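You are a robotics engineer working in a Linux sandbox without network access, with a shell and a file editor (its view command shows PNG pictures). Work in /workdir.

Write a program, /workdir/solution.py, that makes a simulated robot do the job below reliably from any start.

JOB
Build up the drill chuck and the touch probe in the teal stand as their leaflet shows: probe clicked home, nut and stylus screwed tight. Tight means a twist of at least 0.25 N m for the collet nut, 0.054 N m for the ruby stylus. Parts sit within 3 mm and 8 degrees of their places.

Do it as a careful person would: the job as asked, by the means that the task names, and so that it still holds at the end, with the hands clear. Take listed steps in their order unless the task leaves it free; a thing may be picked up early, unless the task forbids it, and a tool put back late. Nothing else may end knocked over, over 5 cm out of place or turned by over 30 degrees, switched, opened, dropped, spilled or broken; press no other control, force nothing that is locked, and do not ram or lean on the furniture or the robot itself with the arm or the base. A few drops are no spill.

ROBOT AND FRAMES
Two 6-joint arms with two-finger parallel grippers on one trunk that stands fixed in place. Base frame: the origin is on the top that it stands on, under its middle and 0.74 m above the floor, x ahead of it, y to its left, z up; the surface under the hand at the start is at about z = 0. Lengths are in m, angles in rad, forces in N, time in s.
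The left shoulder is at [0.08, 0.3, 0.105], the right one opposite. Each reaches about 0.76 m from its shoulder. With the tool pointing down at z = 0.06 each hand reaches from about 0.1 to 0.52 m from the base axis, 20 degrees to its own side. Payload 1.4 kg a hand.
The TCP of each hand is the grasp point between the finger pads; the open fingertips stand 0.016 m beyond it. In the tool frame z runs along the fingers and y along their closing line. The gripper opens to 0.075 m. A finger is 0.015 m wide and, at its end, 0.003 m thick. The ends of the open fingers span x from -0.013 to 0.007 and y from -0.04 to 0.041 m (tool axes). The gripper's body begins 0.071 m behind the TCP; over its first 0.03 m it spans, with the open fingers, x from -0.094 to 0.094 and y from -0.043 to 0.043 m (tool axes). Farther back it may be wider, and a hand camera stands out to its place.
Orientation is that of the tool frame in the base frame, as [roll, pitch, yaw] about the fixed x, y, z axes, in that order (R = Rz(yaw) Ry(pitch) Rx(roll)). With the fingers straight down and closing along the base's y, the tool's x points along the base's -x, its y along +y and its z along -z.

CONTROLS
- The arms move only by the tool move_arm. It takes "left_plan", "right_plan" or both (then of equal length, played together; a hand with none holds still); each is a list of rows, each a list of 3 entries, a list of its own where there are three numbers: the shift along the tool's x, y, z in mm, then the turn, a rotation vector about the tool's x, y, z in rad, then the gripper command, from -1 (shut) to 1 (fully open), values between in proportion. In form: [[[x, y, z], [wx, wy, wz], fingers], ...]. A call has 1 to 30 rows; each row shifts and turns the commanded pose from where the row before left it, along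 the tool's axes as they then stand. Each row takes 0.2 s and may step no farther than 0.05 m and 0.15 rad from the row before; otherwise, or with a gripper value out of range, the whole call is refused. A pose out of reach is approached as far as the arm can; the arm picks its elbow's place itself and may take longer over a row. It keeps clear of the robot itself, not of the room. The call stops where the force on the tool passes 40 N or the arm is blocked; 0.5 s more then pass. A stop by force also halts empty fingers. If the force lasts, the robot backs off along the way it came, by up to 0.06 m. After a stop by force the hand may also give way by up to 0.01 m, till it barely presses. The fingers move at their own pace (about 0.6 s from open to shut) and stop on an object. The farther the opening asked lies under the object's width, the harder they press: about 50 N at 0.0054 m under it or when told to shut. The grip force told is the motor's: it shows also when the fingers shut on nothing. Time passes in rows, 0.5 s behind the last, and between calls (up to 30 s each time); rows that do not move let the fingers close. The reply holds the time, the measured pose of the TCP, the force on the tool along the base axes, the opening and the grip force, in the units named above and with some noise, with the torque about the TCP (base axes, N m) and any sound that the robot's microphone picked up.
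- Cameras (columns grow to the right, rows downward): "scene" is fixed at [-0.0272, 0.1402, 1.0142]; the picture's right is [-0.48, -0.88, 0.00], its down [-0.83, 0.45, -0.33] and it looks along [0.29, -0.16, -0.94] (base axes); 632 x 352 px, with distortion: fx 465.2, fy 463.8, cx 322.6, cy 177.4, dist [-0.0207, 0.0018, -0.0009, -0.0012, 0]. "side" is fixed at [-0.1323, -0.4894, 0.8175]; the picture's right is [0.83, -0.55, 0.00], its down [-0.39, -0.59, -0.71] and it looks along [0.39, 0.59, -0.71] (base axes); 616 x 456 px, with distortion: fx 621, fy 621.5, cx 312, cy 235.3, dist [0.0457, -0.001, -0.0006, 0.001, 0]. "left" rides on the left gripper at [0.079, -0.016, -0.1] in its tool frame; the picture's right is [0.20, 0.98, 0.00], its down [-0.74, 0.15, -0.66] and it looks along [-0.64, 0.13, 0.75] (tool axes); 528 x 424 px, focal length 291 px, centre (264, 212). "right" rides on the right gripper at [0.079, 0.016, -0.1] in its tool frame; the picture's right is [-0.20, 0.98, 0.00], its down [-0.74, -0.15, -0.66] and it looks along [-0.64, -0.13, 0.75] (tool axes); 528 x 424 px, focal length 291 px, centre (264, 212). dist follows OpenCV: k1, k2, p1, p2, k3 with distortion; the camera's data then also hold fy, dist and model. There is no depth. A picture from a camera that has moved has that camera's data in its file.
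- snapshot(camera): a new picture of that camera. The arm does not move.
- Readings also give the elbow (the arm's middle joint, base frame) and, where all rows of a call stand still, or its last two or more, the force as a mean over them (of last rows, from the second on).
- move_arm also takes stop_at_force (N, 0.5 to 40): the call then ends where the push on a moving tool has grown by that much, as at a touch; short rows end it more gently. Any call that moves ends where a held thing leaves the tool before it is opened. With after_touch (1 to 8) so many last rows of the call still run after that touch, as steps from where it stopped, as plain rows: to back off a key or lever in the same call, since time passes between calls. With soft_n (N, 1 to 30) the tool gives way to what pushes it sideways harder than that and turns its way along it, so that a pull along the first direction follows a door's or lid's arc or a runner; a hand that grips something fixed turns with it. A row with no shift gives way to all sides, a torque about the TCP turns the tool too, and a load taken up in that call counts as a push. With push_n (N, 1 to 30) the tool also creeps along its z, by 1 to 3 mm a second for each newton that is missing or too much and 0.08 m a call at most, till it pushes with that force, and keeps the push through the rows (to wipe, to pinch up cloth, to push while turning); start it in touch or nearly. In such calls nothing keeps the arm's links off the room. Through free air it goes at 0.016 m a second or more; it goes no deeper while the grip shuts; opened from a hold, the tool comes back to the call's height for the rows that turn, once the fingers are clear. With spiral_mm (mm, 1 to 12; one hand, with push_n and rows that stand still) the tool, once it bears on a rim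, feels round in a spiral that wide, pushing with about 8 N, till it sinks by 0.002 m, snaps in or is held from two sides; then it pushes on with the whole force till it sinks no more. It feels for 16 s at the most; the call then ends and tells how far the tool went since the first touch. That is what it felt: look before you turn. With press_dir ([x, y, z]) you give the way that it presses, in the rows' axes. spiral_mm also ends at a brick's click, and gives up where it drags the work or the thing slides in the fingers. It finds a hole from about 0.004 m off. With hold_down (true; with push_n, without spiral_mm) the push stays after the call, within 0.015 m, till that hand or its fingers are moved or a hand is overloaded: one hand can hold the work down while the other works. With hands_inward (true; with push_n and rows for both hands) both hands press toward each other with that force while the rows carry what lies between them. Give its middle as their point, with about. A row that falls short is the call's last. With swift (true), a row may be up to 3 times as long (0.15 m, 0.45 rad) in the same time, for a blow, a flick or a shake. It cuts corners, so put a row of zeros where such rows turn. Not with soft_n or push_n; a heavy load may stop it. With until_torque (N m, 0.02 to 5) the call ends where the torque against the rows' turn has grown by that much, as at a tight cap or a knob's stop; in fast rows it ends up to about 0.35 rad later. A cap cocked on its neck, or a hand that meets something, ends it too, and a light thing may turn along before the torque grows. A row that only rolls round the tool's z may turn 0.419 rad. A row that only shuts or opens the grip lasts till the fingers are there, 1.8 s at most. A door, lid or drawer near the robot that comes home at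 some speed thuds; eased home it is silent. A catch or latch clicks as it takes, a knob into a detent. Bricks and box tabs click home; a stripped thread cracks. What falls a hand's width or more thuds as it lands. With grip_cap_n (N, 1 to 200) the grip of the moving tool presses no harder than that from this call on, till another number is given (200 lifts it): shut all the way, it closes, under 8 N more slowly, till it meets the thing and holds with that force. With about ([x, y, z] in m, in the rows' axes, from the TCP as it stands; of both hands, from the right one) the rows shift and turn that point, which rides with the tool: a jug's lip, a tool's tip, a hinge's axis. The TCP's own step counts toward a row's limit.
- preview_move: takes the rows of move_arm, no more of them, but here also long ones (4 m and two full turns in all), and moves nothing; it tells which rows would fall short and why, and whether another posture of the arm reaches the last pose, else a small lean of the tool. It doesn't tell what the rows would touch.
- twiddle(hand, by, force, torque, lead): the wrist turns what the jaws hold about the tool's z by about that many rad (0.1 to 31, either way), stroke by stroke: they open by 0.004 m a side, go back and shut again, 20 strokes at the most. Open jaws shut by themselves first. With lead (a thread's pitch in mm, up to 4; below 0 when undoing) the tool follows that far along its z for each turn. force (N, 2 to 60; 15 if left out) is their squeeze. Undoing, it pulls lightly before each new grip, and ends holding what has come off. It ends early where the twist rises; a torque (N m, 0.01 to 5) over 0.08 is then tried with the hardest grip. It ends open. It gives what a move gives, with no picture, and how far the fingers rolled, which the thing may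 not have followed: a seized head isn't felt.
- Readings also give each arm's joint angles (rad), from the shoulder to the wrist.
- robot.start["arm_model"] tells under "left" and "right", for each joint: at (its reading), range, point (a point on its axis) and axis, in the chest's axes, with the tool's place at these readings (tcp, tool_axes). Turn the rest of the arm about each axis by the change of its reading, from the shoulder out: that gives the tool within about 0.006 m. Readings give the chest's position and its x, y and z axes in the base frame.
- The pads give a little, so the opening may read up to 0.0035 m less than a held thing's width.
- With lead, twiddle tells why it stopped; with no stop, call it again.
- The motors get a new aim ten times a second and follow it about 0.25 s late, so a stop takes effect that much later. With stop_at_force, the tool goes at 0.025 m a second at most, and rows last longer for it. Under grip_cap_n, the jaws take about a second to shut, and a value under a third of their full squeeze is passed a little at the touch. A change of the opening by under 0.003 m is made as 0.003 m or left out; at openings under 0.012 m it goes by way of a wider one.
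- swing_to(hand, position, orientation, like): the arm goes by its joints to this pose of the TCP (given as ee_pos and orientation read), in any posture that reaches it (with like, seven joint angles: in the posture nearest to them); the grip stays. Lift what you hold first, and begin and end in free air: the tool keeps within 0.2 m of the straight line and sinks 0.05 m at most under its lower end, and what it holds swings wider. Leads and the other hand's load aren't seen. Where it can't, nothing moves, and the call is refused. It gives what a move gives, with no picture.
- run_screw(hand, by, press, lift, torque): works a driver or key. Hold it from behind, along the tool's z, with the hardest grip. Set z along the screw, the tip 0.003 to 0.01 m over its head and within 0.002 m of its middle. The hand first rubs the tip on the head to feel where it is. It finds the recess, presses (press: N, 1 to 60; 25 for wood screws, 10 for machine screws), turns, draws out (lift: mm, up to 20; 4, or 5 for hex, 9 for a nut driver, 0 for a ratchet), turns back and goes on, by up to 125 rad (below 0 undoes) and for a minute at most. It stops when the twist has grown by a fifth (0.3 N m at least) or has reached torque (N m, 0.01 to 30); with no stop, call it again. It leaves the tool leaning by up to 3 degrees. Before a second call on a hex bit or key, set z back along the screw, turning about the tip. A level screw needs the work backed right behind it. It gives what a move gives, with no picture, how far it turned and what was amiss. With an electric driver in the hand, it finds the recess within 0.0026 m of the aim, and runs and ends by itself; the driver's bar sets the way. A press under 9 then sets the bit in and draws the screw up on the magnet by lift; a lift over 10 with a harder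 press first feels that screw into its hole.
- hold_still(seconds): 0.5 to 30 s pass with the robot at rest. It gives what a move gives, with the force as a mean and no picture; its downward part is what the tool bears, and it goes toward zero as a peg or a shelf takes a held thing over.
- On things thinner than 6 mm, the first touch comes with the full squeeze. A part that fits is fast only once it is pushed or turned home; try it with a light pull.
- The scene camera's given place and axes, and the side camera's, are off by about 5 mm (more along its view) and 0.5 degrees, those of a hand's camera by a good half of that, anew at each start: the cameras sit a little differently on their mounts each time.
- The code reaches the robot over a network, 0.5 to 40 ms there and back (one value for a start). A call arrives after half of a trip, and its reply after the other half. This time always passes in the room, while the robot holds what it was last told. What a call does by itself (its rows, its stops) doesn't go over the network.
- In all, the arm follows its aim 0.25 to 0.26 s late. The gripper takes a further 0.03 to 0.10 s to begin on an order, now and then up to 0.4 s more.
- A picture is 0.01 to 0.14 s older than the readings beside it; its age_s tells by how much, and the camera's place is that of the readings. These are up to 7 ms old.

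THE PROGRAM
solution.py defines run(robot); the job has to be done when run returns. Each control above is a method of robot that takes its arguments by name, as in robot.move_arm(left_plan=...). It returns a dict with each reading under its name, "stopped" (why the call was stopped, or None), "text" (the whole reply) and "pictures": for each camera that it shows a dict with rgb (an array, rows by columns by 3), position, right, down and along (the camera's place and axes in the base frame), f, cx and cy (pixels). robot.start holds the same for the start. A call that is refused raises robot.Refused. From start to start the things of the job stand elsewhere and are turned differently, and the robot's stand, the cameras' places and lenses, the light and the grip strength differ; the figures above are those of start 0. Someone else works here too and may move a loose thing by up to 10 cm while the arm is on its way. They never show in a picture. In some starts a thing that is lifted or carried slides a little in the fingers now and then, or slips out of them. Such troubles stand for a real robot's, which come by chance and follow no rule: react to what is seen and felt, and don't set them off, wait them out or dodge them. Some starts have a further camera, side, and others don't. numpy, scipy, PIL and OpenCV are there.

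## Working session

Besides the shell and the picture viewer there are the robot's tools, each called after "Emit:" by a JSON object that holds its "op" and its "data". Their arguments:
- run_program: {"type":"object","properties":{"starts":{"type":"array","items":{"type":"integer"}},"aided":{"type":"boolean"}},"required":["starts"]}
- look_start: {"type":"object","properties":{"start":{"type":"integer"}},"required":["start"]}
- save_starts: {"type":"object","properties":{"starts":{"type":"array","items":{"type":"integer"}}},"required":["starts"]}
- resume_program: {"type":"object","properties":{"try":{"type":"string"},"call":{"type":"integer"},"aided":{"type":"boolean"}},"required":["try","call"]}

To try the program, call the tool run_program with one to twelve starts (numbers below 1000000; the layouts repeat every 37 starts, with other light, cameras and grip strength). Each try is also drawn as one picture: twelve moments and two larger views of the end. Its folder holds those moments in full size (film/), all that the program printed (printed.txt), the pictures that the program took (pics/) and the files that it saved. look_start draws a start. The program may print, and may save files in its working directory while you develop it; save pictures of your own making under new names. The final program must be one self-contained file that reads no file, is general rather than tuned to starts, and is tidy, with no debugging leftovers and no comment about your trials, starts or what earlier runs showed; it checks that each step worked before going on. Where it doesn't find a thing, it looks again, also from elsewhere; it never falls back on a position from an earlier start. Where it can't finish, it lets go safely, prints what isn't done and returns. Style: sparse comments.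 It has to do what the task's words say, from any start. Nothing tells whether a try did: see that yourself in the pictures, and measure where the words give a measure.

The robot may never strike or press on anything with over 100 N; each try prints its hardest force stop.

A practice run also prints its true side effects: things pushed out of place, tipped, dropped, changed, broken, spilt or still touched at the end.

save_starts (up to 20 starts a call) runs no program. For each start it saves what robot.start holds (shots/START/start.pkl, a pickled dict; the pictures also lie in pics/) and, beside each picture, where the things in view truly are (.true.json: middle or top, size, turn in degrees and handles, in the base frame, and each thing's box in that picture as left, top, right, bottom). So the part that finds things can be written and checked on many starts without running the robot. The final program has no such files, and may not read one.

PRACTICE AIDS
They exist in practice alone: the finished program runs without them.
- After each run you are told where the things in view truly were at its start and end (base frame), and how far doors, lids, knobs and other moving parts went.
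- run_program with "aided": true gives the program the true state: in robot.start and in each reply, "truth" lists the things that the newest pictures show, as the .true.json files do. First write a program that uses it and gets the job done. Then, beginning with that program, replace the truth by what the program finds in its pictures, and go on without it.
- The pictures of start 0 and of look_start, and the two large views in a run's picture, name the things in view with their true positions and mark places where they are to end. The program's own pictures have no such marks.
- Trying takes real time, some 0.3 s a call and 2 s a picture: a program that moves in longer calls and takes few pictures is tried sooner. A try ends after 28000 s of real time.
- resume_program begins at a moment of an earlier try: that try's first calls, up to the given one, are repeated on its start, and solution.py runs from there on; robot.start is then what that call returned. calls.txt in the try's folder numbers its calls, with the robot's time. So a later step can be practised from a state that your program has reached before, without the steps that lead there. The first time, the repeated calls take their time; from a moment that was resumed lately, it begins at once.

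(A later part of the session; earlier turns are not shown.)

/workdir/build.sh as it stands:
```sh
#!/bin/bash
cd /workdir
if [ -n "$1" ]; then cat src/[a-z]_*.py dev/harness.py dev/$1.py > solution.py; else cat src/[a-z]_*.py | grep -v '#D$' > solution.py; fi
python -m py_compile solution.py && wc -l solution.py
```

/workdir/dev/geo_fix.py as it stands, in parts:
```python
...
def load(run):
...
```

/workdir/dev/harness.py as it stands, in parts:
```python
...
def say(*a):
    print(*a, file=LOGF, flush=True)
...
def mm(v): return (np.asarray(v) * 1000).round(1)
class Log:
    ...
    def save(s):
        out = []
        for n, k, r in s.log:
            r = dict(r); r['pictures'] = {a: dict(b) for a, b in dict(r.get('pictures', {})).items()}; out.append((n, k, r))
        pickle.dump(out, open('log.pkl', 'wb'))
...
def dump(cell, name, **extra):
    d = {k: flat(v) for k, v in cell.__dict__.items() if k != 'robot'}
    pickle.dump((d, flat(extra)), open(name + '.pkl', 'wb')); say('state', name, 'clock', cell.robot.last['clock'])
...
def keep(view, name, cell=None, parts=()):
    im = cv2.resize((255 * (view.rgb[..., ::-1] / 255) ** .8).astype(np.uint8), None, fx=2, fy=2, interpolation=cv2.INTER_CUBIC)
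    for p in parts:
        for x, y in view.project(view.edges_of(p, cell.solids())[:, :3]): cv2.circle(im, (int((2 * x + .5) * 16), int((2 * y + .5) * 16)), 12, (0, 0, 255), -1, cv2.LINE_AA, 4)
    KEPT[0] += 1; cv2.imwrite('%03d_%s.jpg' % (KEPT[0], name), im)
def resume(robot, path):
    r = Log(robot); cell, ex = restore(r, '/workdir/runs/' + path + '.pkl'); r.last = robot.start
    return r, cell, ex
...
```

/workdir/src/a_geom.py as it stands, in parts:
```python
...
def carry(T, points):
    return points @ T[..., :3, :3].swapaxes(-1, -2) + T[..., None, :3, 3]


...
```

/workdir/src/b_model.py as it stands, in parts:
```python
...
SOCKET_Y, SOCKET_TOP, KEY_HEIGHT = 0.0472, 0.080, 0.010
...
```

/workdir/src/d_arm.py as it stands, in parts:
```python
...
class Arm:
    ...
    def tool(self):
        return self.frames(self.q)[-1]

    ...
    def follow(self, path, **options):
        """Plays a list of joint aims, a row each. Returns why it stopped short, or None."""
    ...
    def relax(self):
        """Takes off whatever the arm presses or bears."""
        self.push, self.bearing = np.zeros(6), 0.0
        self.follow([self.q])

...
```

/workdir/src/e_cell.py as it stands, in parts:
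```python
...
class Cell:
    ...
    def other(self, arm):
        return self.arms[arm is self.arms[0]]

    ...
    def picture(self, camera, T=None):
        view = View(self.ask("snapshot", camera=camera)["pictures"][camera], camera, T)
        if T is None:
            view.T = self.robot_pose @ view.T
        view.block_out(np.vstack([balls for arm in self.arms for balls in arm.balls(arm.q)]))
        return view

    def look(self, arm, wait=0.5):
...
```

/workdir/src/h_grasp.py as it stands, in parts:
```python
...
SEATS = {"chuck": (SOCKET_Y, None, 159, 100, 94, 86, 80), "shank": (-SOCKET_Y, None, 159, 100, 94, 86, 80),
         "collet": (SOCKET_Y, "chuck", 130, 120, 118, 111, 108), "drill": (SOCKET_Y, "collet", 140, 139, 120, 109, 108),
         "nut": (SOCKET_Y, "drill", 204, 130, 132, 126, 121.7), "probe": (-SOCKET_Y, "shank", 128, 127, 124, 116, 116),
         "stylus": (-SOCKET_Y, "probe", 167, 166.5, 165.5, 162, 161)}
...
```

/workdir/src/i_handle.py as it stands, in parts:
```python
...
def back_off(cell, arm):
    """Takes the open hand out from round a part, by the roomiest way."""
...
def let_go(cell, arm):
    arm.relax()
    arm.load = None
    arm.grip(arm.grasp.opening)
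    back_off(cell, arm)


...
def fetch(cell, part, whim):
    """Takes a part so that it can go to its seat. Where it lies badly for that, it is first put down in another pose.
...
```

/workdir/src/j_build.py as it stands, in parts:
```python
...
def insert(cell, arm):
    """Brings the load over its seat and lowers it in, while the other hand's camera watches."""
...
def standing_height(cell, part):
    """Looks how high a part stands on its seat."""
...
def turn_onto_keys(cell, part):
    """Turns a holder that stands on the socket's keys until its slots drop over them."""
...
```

View /workdir/tmp/m.png

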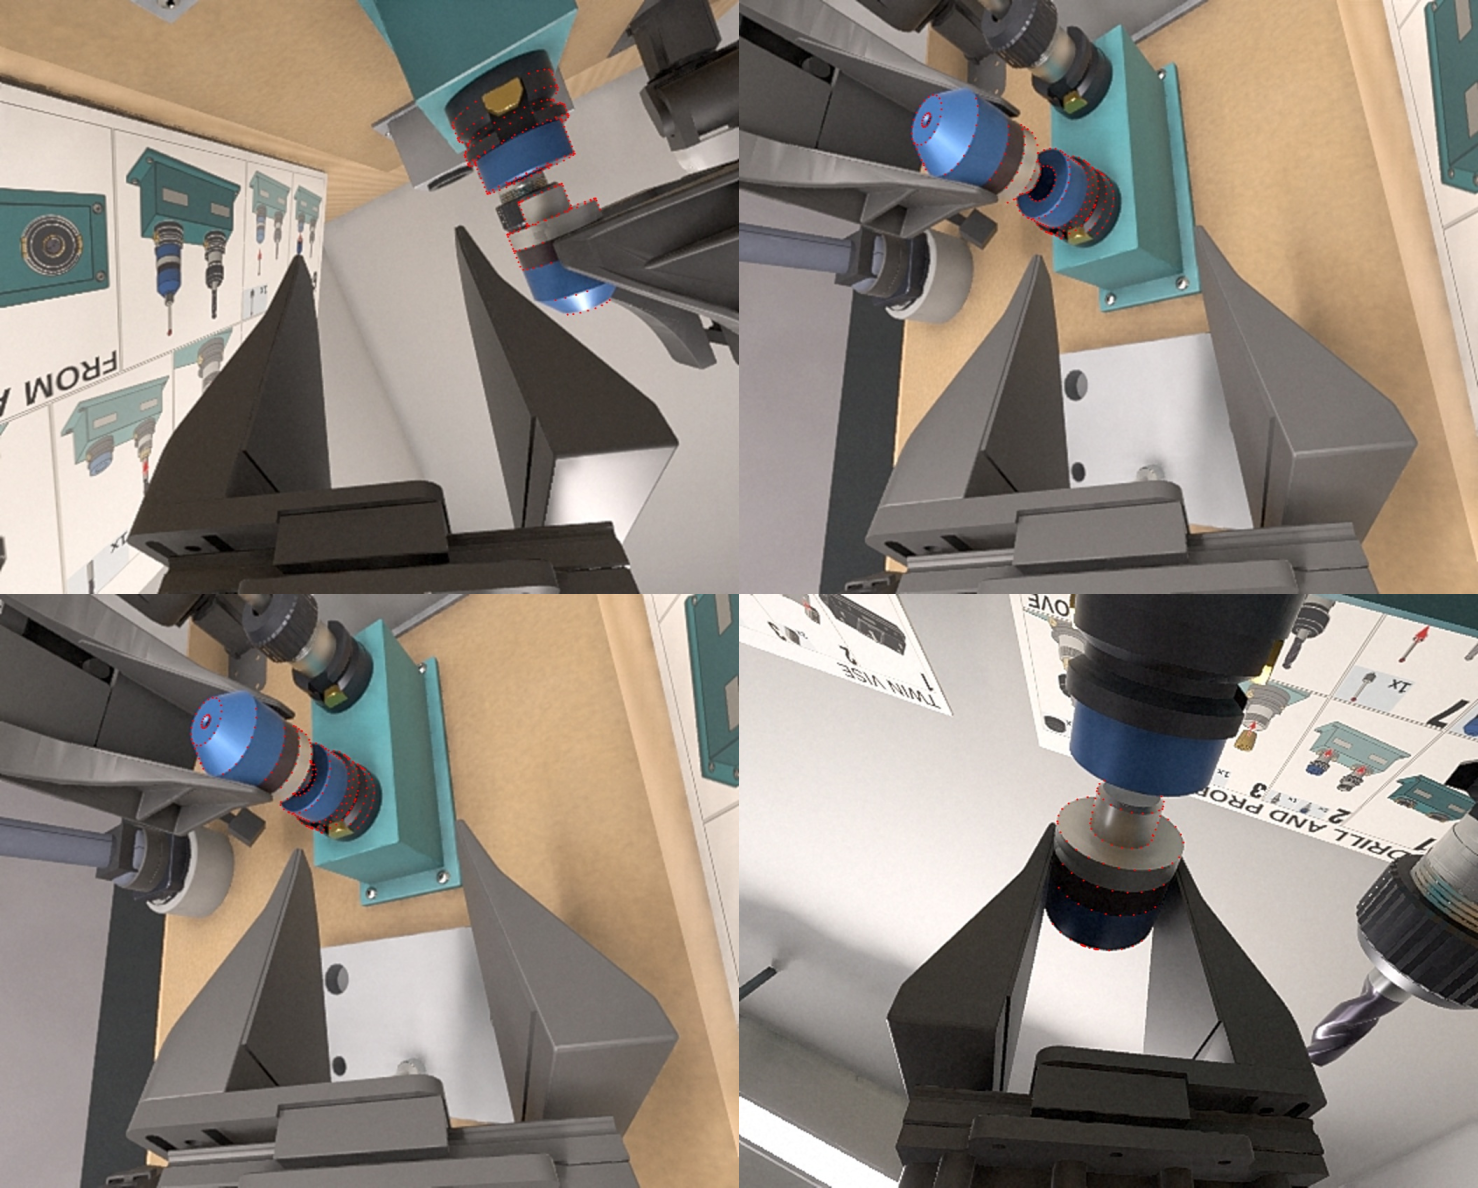

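```bash
cd /workdir; cat > dev/x4.py <<'E'
def sounds(r): return [l for l in r.last['text'].split('\n') if any(w in l for w in ('ound','crack','hear','click','thud'))]
def run(robot):
    r,cell,ex=resume(robot,'024_start7/pheld')
    try:
        p=cell.parts['probe'];arm=[a for a in cell.arms if a.load][0]
        SEATS['probe']=(-SOCKET_Y, "shank", 128, 127, 134, 116, 116)
        insert(cell,arm);dump(cell,'pin');print('pin',len(r.log)-1)
        arm.relax();w=cell.other(arm)
        for f in (3,6,10,14,18,22,26,30,35):
            arm.push=np.r_[-f*Z,np.cross(carry(p.T,np.array([-.012*Z]))[0]-arm.tool[:3,3],-f*Z)]
            arm.follow([arm.aim]*2)
            say(f,mm(p.T[:3,3]),mm(p.T[:2,2]),arm.force,r.last['stopped'],sounds(r))
            cell.picture(w.name);say('    ',r.truth['touch probe'])
            if p.T[2,3]<.119 and f>20: break
        arm.relax();keep(cell.look(w),'pushed',cell,[p])
    finally:
        r.save()
E
./build.sh x4
```

```text
1758 solution.py
```

Emit:
{"op": "resume_program", "data": {"try": "024_start7", "call": 840, "aided": true}}

```text
start 7: the program crashed; ended at 1173 s after 1 calls; force stops 0; side effects: none; picture: runs/025_start7/film.png
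truly, at the start (base frame, m): collet chuck middle [0.123, 0.165, 0.022], turned -162.0 degrees; gold collet middle [0.175, -0.013, 0.016], turned -99.0 degrees; twist drill middle [0.199, -0.19, 0.052], turned -90.0 degrees; probe shank middle [0.352, -0.011, 0.02], turned 27.0 degrees; collet nut middle [0.251, -0.143, 0.032], turned -82.0 degrees; touch probe middle [0.346, 0.11, 0.02], turned -102.0 degrees; ruby stylus middle [0.261, -0.19, 0.047], turned -90.0 degrees; brass wedge middle [0.303, -0.269, 0.016], turned -87.0 degrees; aluminium billet middle [0.301, -0.35, 0.018], turned -2.0 degrees; sliding jaw middle [0.21, -0.288, 0.011], turned -92.0 degrees; fixed jaw middle [0.21, -0.352, 0.011], turned -92.0 degrees; leaflet middle [0.514, -0.53, 0.133], turned -90.0 degrees; leaflet middle [0.525, 0.006, 0.133], turned -92.0 degrees; aluminium billet middle [0.301, -0.71, 0.018], turned 2.0 degrees
truly, at the end (base frame, m): collet chuck middle [0.257, 0.067, 0.071], turned -92.0 degrees; twist drill middle [0.257, 0.067, 0.156], turned -115.0 degrees; probe shank middle [0.429, 0.1, 0.023], turned 1.0 degrees; collet nut middle [0.257, 0.067, 0.133], turned 165.0 degrees; touch probe middle [0.342, 0.028, 0.02], turned -3.0 degrees; ruby stylus middle [0.261, -0.19, 0.047], turned -90.0 degrees; leaflet middle [0.538, 0.007, 0.133], turned -94.0 degrees; fixed jaw middle [0.21, -0.352, 0.011], turned -92.0 degrees; aluminium billet middle [0.301, -0.35, 0.018], turned -2.0 degrees; sliding jaw middle [0.21, -0.288, 0.011], turned -92.0 degrees; brass wedge middle [0.303, -0.269, 0.016], turned -87.0 degrees; leaflet middle [0.514, -0.53, 0.133], turned -90.0 degrees; fixed jaw middle [0.21, -0.708, 0.011], turned 92.0 degrees; aluminium billet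 middle [0.301, -0.71, 0.018], turned 2.0 degrees; sliding jaw middle [0.21, -0.772, 0.011], turned 92.0 degrees
Traceback (most recent call last):
  File "solution.py", line 1748, in run
    insert(cell,arm);dump(cell,'pin');print('pin',len(r.log)-1)
    ~~~~~~^^^^^^^^^^
  File "solution.py", line 1524, in insert
    if room[i] > -0.002 and cell.travel(arm, arm.solve(seat.at(seat.mouth + HOVER, roll) @ inv(arm.load_pose)), 0.7):
                            ~~~~~~~~~~~^^^^^^^^^^^^^^^^^^^^^^^^^^^^^^^^^^^^^^^^^^^^^^^^^^^^^^^^^^^^^^^^^^^^^^^^^^^^^
  File "solution.py", line 833, in travel
    stopped = arm.follow(arm.rows_through(way, pace))
  File "solution.py", line 666, in follow
    reply = self.cell.ask("move_arm", **{self.name + "_plan": rows}, **options)
  File "solution.py", line 757, in ask
    raise Trouble(f"the {part.name} slipped out of the fingers")
<run_path>.Trouble: the probe slipped out of the fingers
```

```bash
cd /workdir; cat runs/025_start7/dev.txt | cut -c1-180
```

```text
(no output)
```

```bash
cd /workdir; cat > dev/x4.py <<'E'
def sounds(r): return [l for l in r.last['text'].split('\n') if any(w in l for w in ('ound','crack','hear','click','thud'))]
def run(robot):
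    r,cell,ex=resume(robot,'022_start7/turned')
    try:
        arm=cell.arms[0];back_off(cell,arm)
        p=cell.parts['shank'];t=time.time()
        arm=fetch(cell,p,0)
        insert(cell,arm);let_go(cell,arm);h=standing_height(cell,p)
        if h>.084:
            turn_onto_keys(cell,p);h=standing_height(cell,p)
        dump(cell,'shank');print('shank',len(r.log)-1,time.time()-t)
        p=cell.parts['probe']
        arm=fetch(cell,p,0)
        SEATS['probe']=(-SOCKET_Y, "shank", 128, 127, 134, 116, 116)
        insert(cell,arm);dump(cell,'pin');print('pin',len(r.log)-1)
        arm.relax();w=cell.other(arm)
        for f in (3,6,10,14,18,22,26,30,35):
            arm.push=np.r_[-f*Z,np.cross(carry(p.T,np.array([-.012*Z]))[0]-arm.tool[:3,3],-f*Z)]
            arm.follow([arm.aim]*2)
            say(f,mm(p.T[:3,3]),mm(p.T[:2,2]),arm.force,r.last['stopped'],sounds(r))
            cell.picture(w.name);say('    ',r.truth['touch probe'])
            if p.T[2,3]<.119: break
        arm.relax();keep(cell.look(w),'pushed',cell,[p])
        if p.T[2,3]<.125:
            let_go(cell,arm);standing_height(cell,p);dump(cell,'probe');print('probe',len(r.log)-1)
    finally:
        r.save()
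E
./build.sh x4
```

```text
1768 solution.py
```

Emit:
{"op": "resume_program", "data": {"try": "022_start7", "call": 667, "aided": true}}

```text
start 7: the program crashed; ended at 1031 s after 67 calls; force stops 0; side effects: none; picture: runs/026_start7/film.png
truly, at the start (base frame, m): collet chuck middle [0.123, 0.165, 0.022], turned -162.0 degrees; gold collet middle [0.175, -0.013, 0.016], turned -99.0 degrees; twist drill middle [0.199, -0.19, 0.052], turned -90.0 degrees; probe shank middle [0.352, -0.011, 0.02], turned 27.0 degrees; collet nut middle [0.251, -0.143, 0.032], turned -82.0 degrees; touch probe middle [0.346, 0.11, 0.02], turned -102.0 degrees; ruby stylus middle [0.261, -0.19, 0.047], turned -90.0 degrees; brass wedge middle [0.303, -0.269, 0.016], turned -87.0 degrees; aluminium billet middle [0.301, -0.35, 0.018], turned -2.0 degrees; sliding jaw middle [0.21, -0.288, 0.011], turned -92.0 degrees; fixed jaw middle [0.21, -0.352, 0.011], turned -92.0 degrees; leaflet middle [0.514, -0.53, 0.133], turned -90.0 degrees; leaflet middle [0.525, 0.006, 0.133], turned -92.0 degrees; aluminium billet middle [0.301, -0.71, 0.018], turned 2.0 degrees
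truly, at the end (base frame, m): collet chuck middle [0.257, 0.067, 0.071], turned -92.0 degrees; twist drill middle [0.257, 0.067, 0.156], turned -115.0 degrees; probe shank middle [0.386, 0.1, 0.023], turned -23.0 degrees; collet nut middle [0.257, 0.067, 0.133], turned 165.0 degrees; touch probe middle [0.343, 0.111, 0.02], turned 168.0 degrees; ruby stylus middle [0.261, -0.19, 0.047], turned -90.0 degrees; leaflet middle [0.554, 0.007, 0.133], turned -90.0 degrees; brass wedge middle [0.303, -0.269, 0.016], turned -87.0 degrees; aluminium billet middle [0.301, -0.35, 0.018], turned -2.0 degrees; sliding jaw middle [0.21, -0.288, 0.011], turned -92.0 degrees; fixed jaw middle [0.21, -0.352, 0.011], turned -92.0 degrees
Traceback (most recent call last):
  File "solution.py", line 1749, in run
    insert(cell,arm);let_go(cell,arm);h=standing_height(cell,p)
    ~~~~~~^^^^^^^^^^
  File "solution.py", line 1524, in insert
    if room[i] > -0.002 and cell.travel(arm, arm.solve(seat.at(seat.mouth + HOVER, roll) @ inv(arm.load_pose)), 0.7):
                            ~~~~~~~~~~~^^^^^^^^^^^^^^^^^^^^^^^^^^^^^^^^^^^^^^^^^^^^^^^^^^^^^^^^^^^^^^^^^^^^^^^^^^^^^
  File "solution.py", line 833, in travel
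    stopped = arm.follow(arm.rows_through(way, pace))
  File "solution.py", line 666, in follow
    reply = self.cell.ask("move_arm", **{self.name + "_plan": rows}, **options)
  File "solution.py", line 757, in ask
    raise Trouble(f"the {part.name} slipped out of the fingers")
<run_path>.Trouble: the shank slipped out of the fingers
```

```bash
cd /workdir; grep -v " low " runs/026_start7/dev.txt | cut -c1-180 | tail -42
```

```text
  take shank left at 10.0 lean 90.0 room 5.8 True 0.85 [-0.3 -0.2  0.5  0.2 -1.4  4.6]
  at tcp [116.8 -20.4  25.9] miss [-1.7 -0.   0.3  0.7 -0.5 -1.2] lag [  6.3  -7.   12.   -0.8  17.5 -10.9] [ 1.5  6.4 -1.1] F [ 2.2 -3.8  0.2] open 57.6
  shut tcp [116.6 -19.9  25.7] miss [-1.5 -0.6  0.5 -2.   0.5 -1.8] lag [  8.4  -6.1  10.3  -1.1  14.7 -11.6] [ 2.2  6.4 -0.9] F [-0.1  0.1  0.9] open 45.3
  hold shank False 0.68 [-1.1 -0.5  0.8  0.8 -1.8  1.2]
  put down [119.8 -37.7  22.9] [-0.12 -0.99  0.07] 16.4
  hold shank True 0.73 [ 0.   0.1  0.1  4.  -0.4  0.6]
     fit shank [123.  -39.3  21.1] [-0.16 -0.98  0.1 ] [  0.61   0.62   0.51 207.  ]
     fit shank [122.7 -40.1  22. ] [-0.11 -0.99 -0.02] [  0.57   0.42   0.79 205.  ]
     fit shank [122.8 -40.7  21.5] [-0.12 -0.99 -0.  ] [  0.57   0.39   0.8  207.  ]
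    shank true [124.  -25.5  22. ] 90 -99.0 mine-true (array([ 0.7,  0.9, -0.5]), 90)
  take shank right at 10.0 lean -52.0 room 6.0 False 0.82 [ 0.2  0.3  0.4 -5.5  0.7 -4.2]
  at tcp [121.4 -54.5  22.7] miss [-0.1 -0.6  0.5  2.2 -1.9  0. ] lag [  0.5   1.6   1.6   3.4 -12.1   0.9] [ 0.  -2.1 -2. ] F [-0.7 -0.9  0.6] open 57.9
  shut tcp [121.5 -54.6  22.8] miss [-0.3 -0.5  0.4  5.5  0.2  3.8] lag [-1.3  3.   0.9  4.4 -6.2  4.7] [-0.1 -2.  -2.1] F [ 1.5  0.3 -0.2] open 45.6
  hold shank True 0.78 [-0.1 -0.9  0.8 -1.2  0.1 -1.3]
```

```bash
cd /workdir; python - <<'E'
import pickle,numpy as np
for run in ('026','024'):
  L=pickle.load(open(f'runs/{run}_start7/log.pkl','rb'))
  for i,(n,k,r) in enumerate(L):
    if 59<i<70 and 'clock' in r:
        pl=k.get('right_plan')
        print(run,i,n,r['clock'],r['right_ee_pos'],r['right_orientation'],r['right_opening'],r['right_grasp_force'],r['stopped'],pl and len(pl),[l for l in r['text'].split('\n') if any(w in l for w in ('ound','crack','hear','click','thud'))])
  if run=='026':
    print(np.round([a+b for a,b,c in L[-1][1]['right_plan']],2).tolist())
E
grep -n "" runs/025_start7/calls.txt | sed -n '730,737p' | cut -c1-200; ls runs/026_start7/film
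```

```text
026 60 move_arm 1021.8 [0.3754, -0.0312, 0.0266] [3.121, 0.694, -1.705] 0.0579 0.1 None 1 []
026 61 move_arm 1023.4 [0.3755, -0.0313, 0.0267] [3.124, 0.691, -1.707] 0.0456 52.4 None 1 []
026 62 move_arm 1024.3 [0.3757, -0.0312, 0.0312] [3.114, 0.688, -1.714] 0.0456 52.3 None 2 []
026 63 move_arm 1025.2 [0.3767, -0.0304, 0.0469] [3.129, 0.693, -1.705] 0.0456 51.7 None 2 []
026 64 move_arm 1026.6 [0.3753, -0.0311, 0.0758] [3.126, 0.691, -1.705] 0.0456 52.1 None 4 []
026 65 hold_still 1027.6 [0.3756, -0.0313, 0.0756] [3.126, 0.691, -1.705] 0.0456 52.1 None None []
026 67 move_arm 1031.1 [0.4376, -0.0429, 0.2312] [-2.751, 0.923, -1.601] 0.0 40.2 stopped in row 11 (right hand): the held thing left the tool; the commanded pose is now the measured one 30 ['heard: thud']
[[-8.07, -7.31, -8.23, 0.03, -0.02, -0.0], [-8.06, -7.16, -8.26, 0.03, -0.02, 0.0], [-8.19, -7.2, -8.38, 0.03, -0.02, 0.0], [-8.35, -7.27, -8.52, 0.03, -0.02, 0.0], [-8.59, -7.39, -8.74, 0.03, -0.02, 0.0], [-8.86, -7.54, -8.99, 0.03, -0.02, 0.0], [-9.17, -7.71, -9.27, 0.03, -0.02, 0.0], [-9.55, -7.91, -9.61, 0.03, -0.02, 0.0], [-9.96, -8.13, -9.98, 0.03, -0.02, 0.0], [-10.42, -8.37, -10.39, 0.03, -0.02, 0.0], [-10.9, -8.61, -10.81, 0.04, -0.02, 0.0], [-11.43, -8.85, -11.26, 0.04, -0.02, 0.0], [-12.0, -9.1, -11.73, 0.04, -0.02, 0.0], [-12.59, -9.33, -12.22, 0.04, -0.03, 0.0], [-13.22, -9.55, -12.7, 0.04, -0.03, 0.0], [-13.86, -9.74, -13.19, 0.04, -0.03, 0.0], [-14.52, -9.9, -13.68, 0.04, -0.03, 0.0], [-15.2, -10.03, -14.15, 0.04, -0.03, 0.0], [-15.88, -10.11, -14.61, 0.04, -0.03, 0.0], [-16.57, -10.13, -15.04, 0.04, -0.03, 0.0], [-17.26, -10.11, -15.45, 0.05, -0.03, 0.0], [-17.94, -10.02, -15.83, 0.05, -0.04, 0.0], [-14.19, -7.0, -12.82, 0.03, -0.03, 0.01], [12.51, 10.82, 5.51, -0.04, 0.03, 0.07], [13.06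, 10.17, 5.58, -0.04, 0.03, 0.07], [13.51, 9.42, 5.62, -0.03, 0.04, 0.08], [13.84, 8.57, 5.64, -0.03, 0.04, 0.08], [14.1, 7.69, 5.66, -0.03, 0.04, 0.08], [14.2, 6.74, 5.64, -0.03, 0.04, 0.08], [14.2, 5.77, 5.62, -0.03, 0.05, 0.08]]
024 60 move_arm 1021.8 [0.3725, -0.0288, 0.0273] [3.065, 0.7, -1.733] 0.0579 0.1 None 1 []
024 61 move_arm 1023.2 [0.3732, -0.0294, 0.0271] [3.068, 0.7, -1.735] 0.0456 52.4 None 1 []
024 62 move_arm 1024.2 [0.3725, -0.0298, 0.0291] [3.06, 0.698, -1.742] 0.0456 52.3 None 2 []
024 63 move_arm 1025.3 [0.3747, -0.029, 0.049] [3.067, 0.702, -1.735] 0.0456 52.2 None 3 []
024 64 move_arm 1026.7 [0.3744, -0.0282, 0.0769] [3.07, 0.703, -1.728] 0.0456 52.0 None 4 []
024 65 hold_still 1027.7 [0.3745, -0.0284, 0.0769] [3.07, 0.703, -1.728] 0.0456 52.2 None None []
024 67 move_arm 1035.6 [0.245, -0.0225, 0.2034] [2.553, -0.656, 2.827] 0.0456 52.1 None 30 []
024 68 move_arm 1038.3 [0.2575, -0.0263, 0.1975] [3.088, -0.944, 2.138] 0.0456 52.2 None 11 []
024 69 move_arm 1039.1 [0.2592, -0.0301, 0.1907] [-3.14, -0.944, 2.073] 0.0456 51.9 None 1 []
730:730 1025.2 s move_arm
731:731 1026.5 s move_arm
732:732 1027.5 s hold_still
733:733 1027.5 s snapshot
734:734 1035.3 s move_arm
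735:735 1038.2 s move_arm
736:736 1038.9 s move_arm
737:737 1040.0 s hold_still
00_936s.png
01_936s.png
02_936s.png
03_986s.png
04_986s.png
05_986s.png
06_986s.png
07_986s.png
08_986s.png
09_1031s.png
10_1031s.png
11_1031s.png
```

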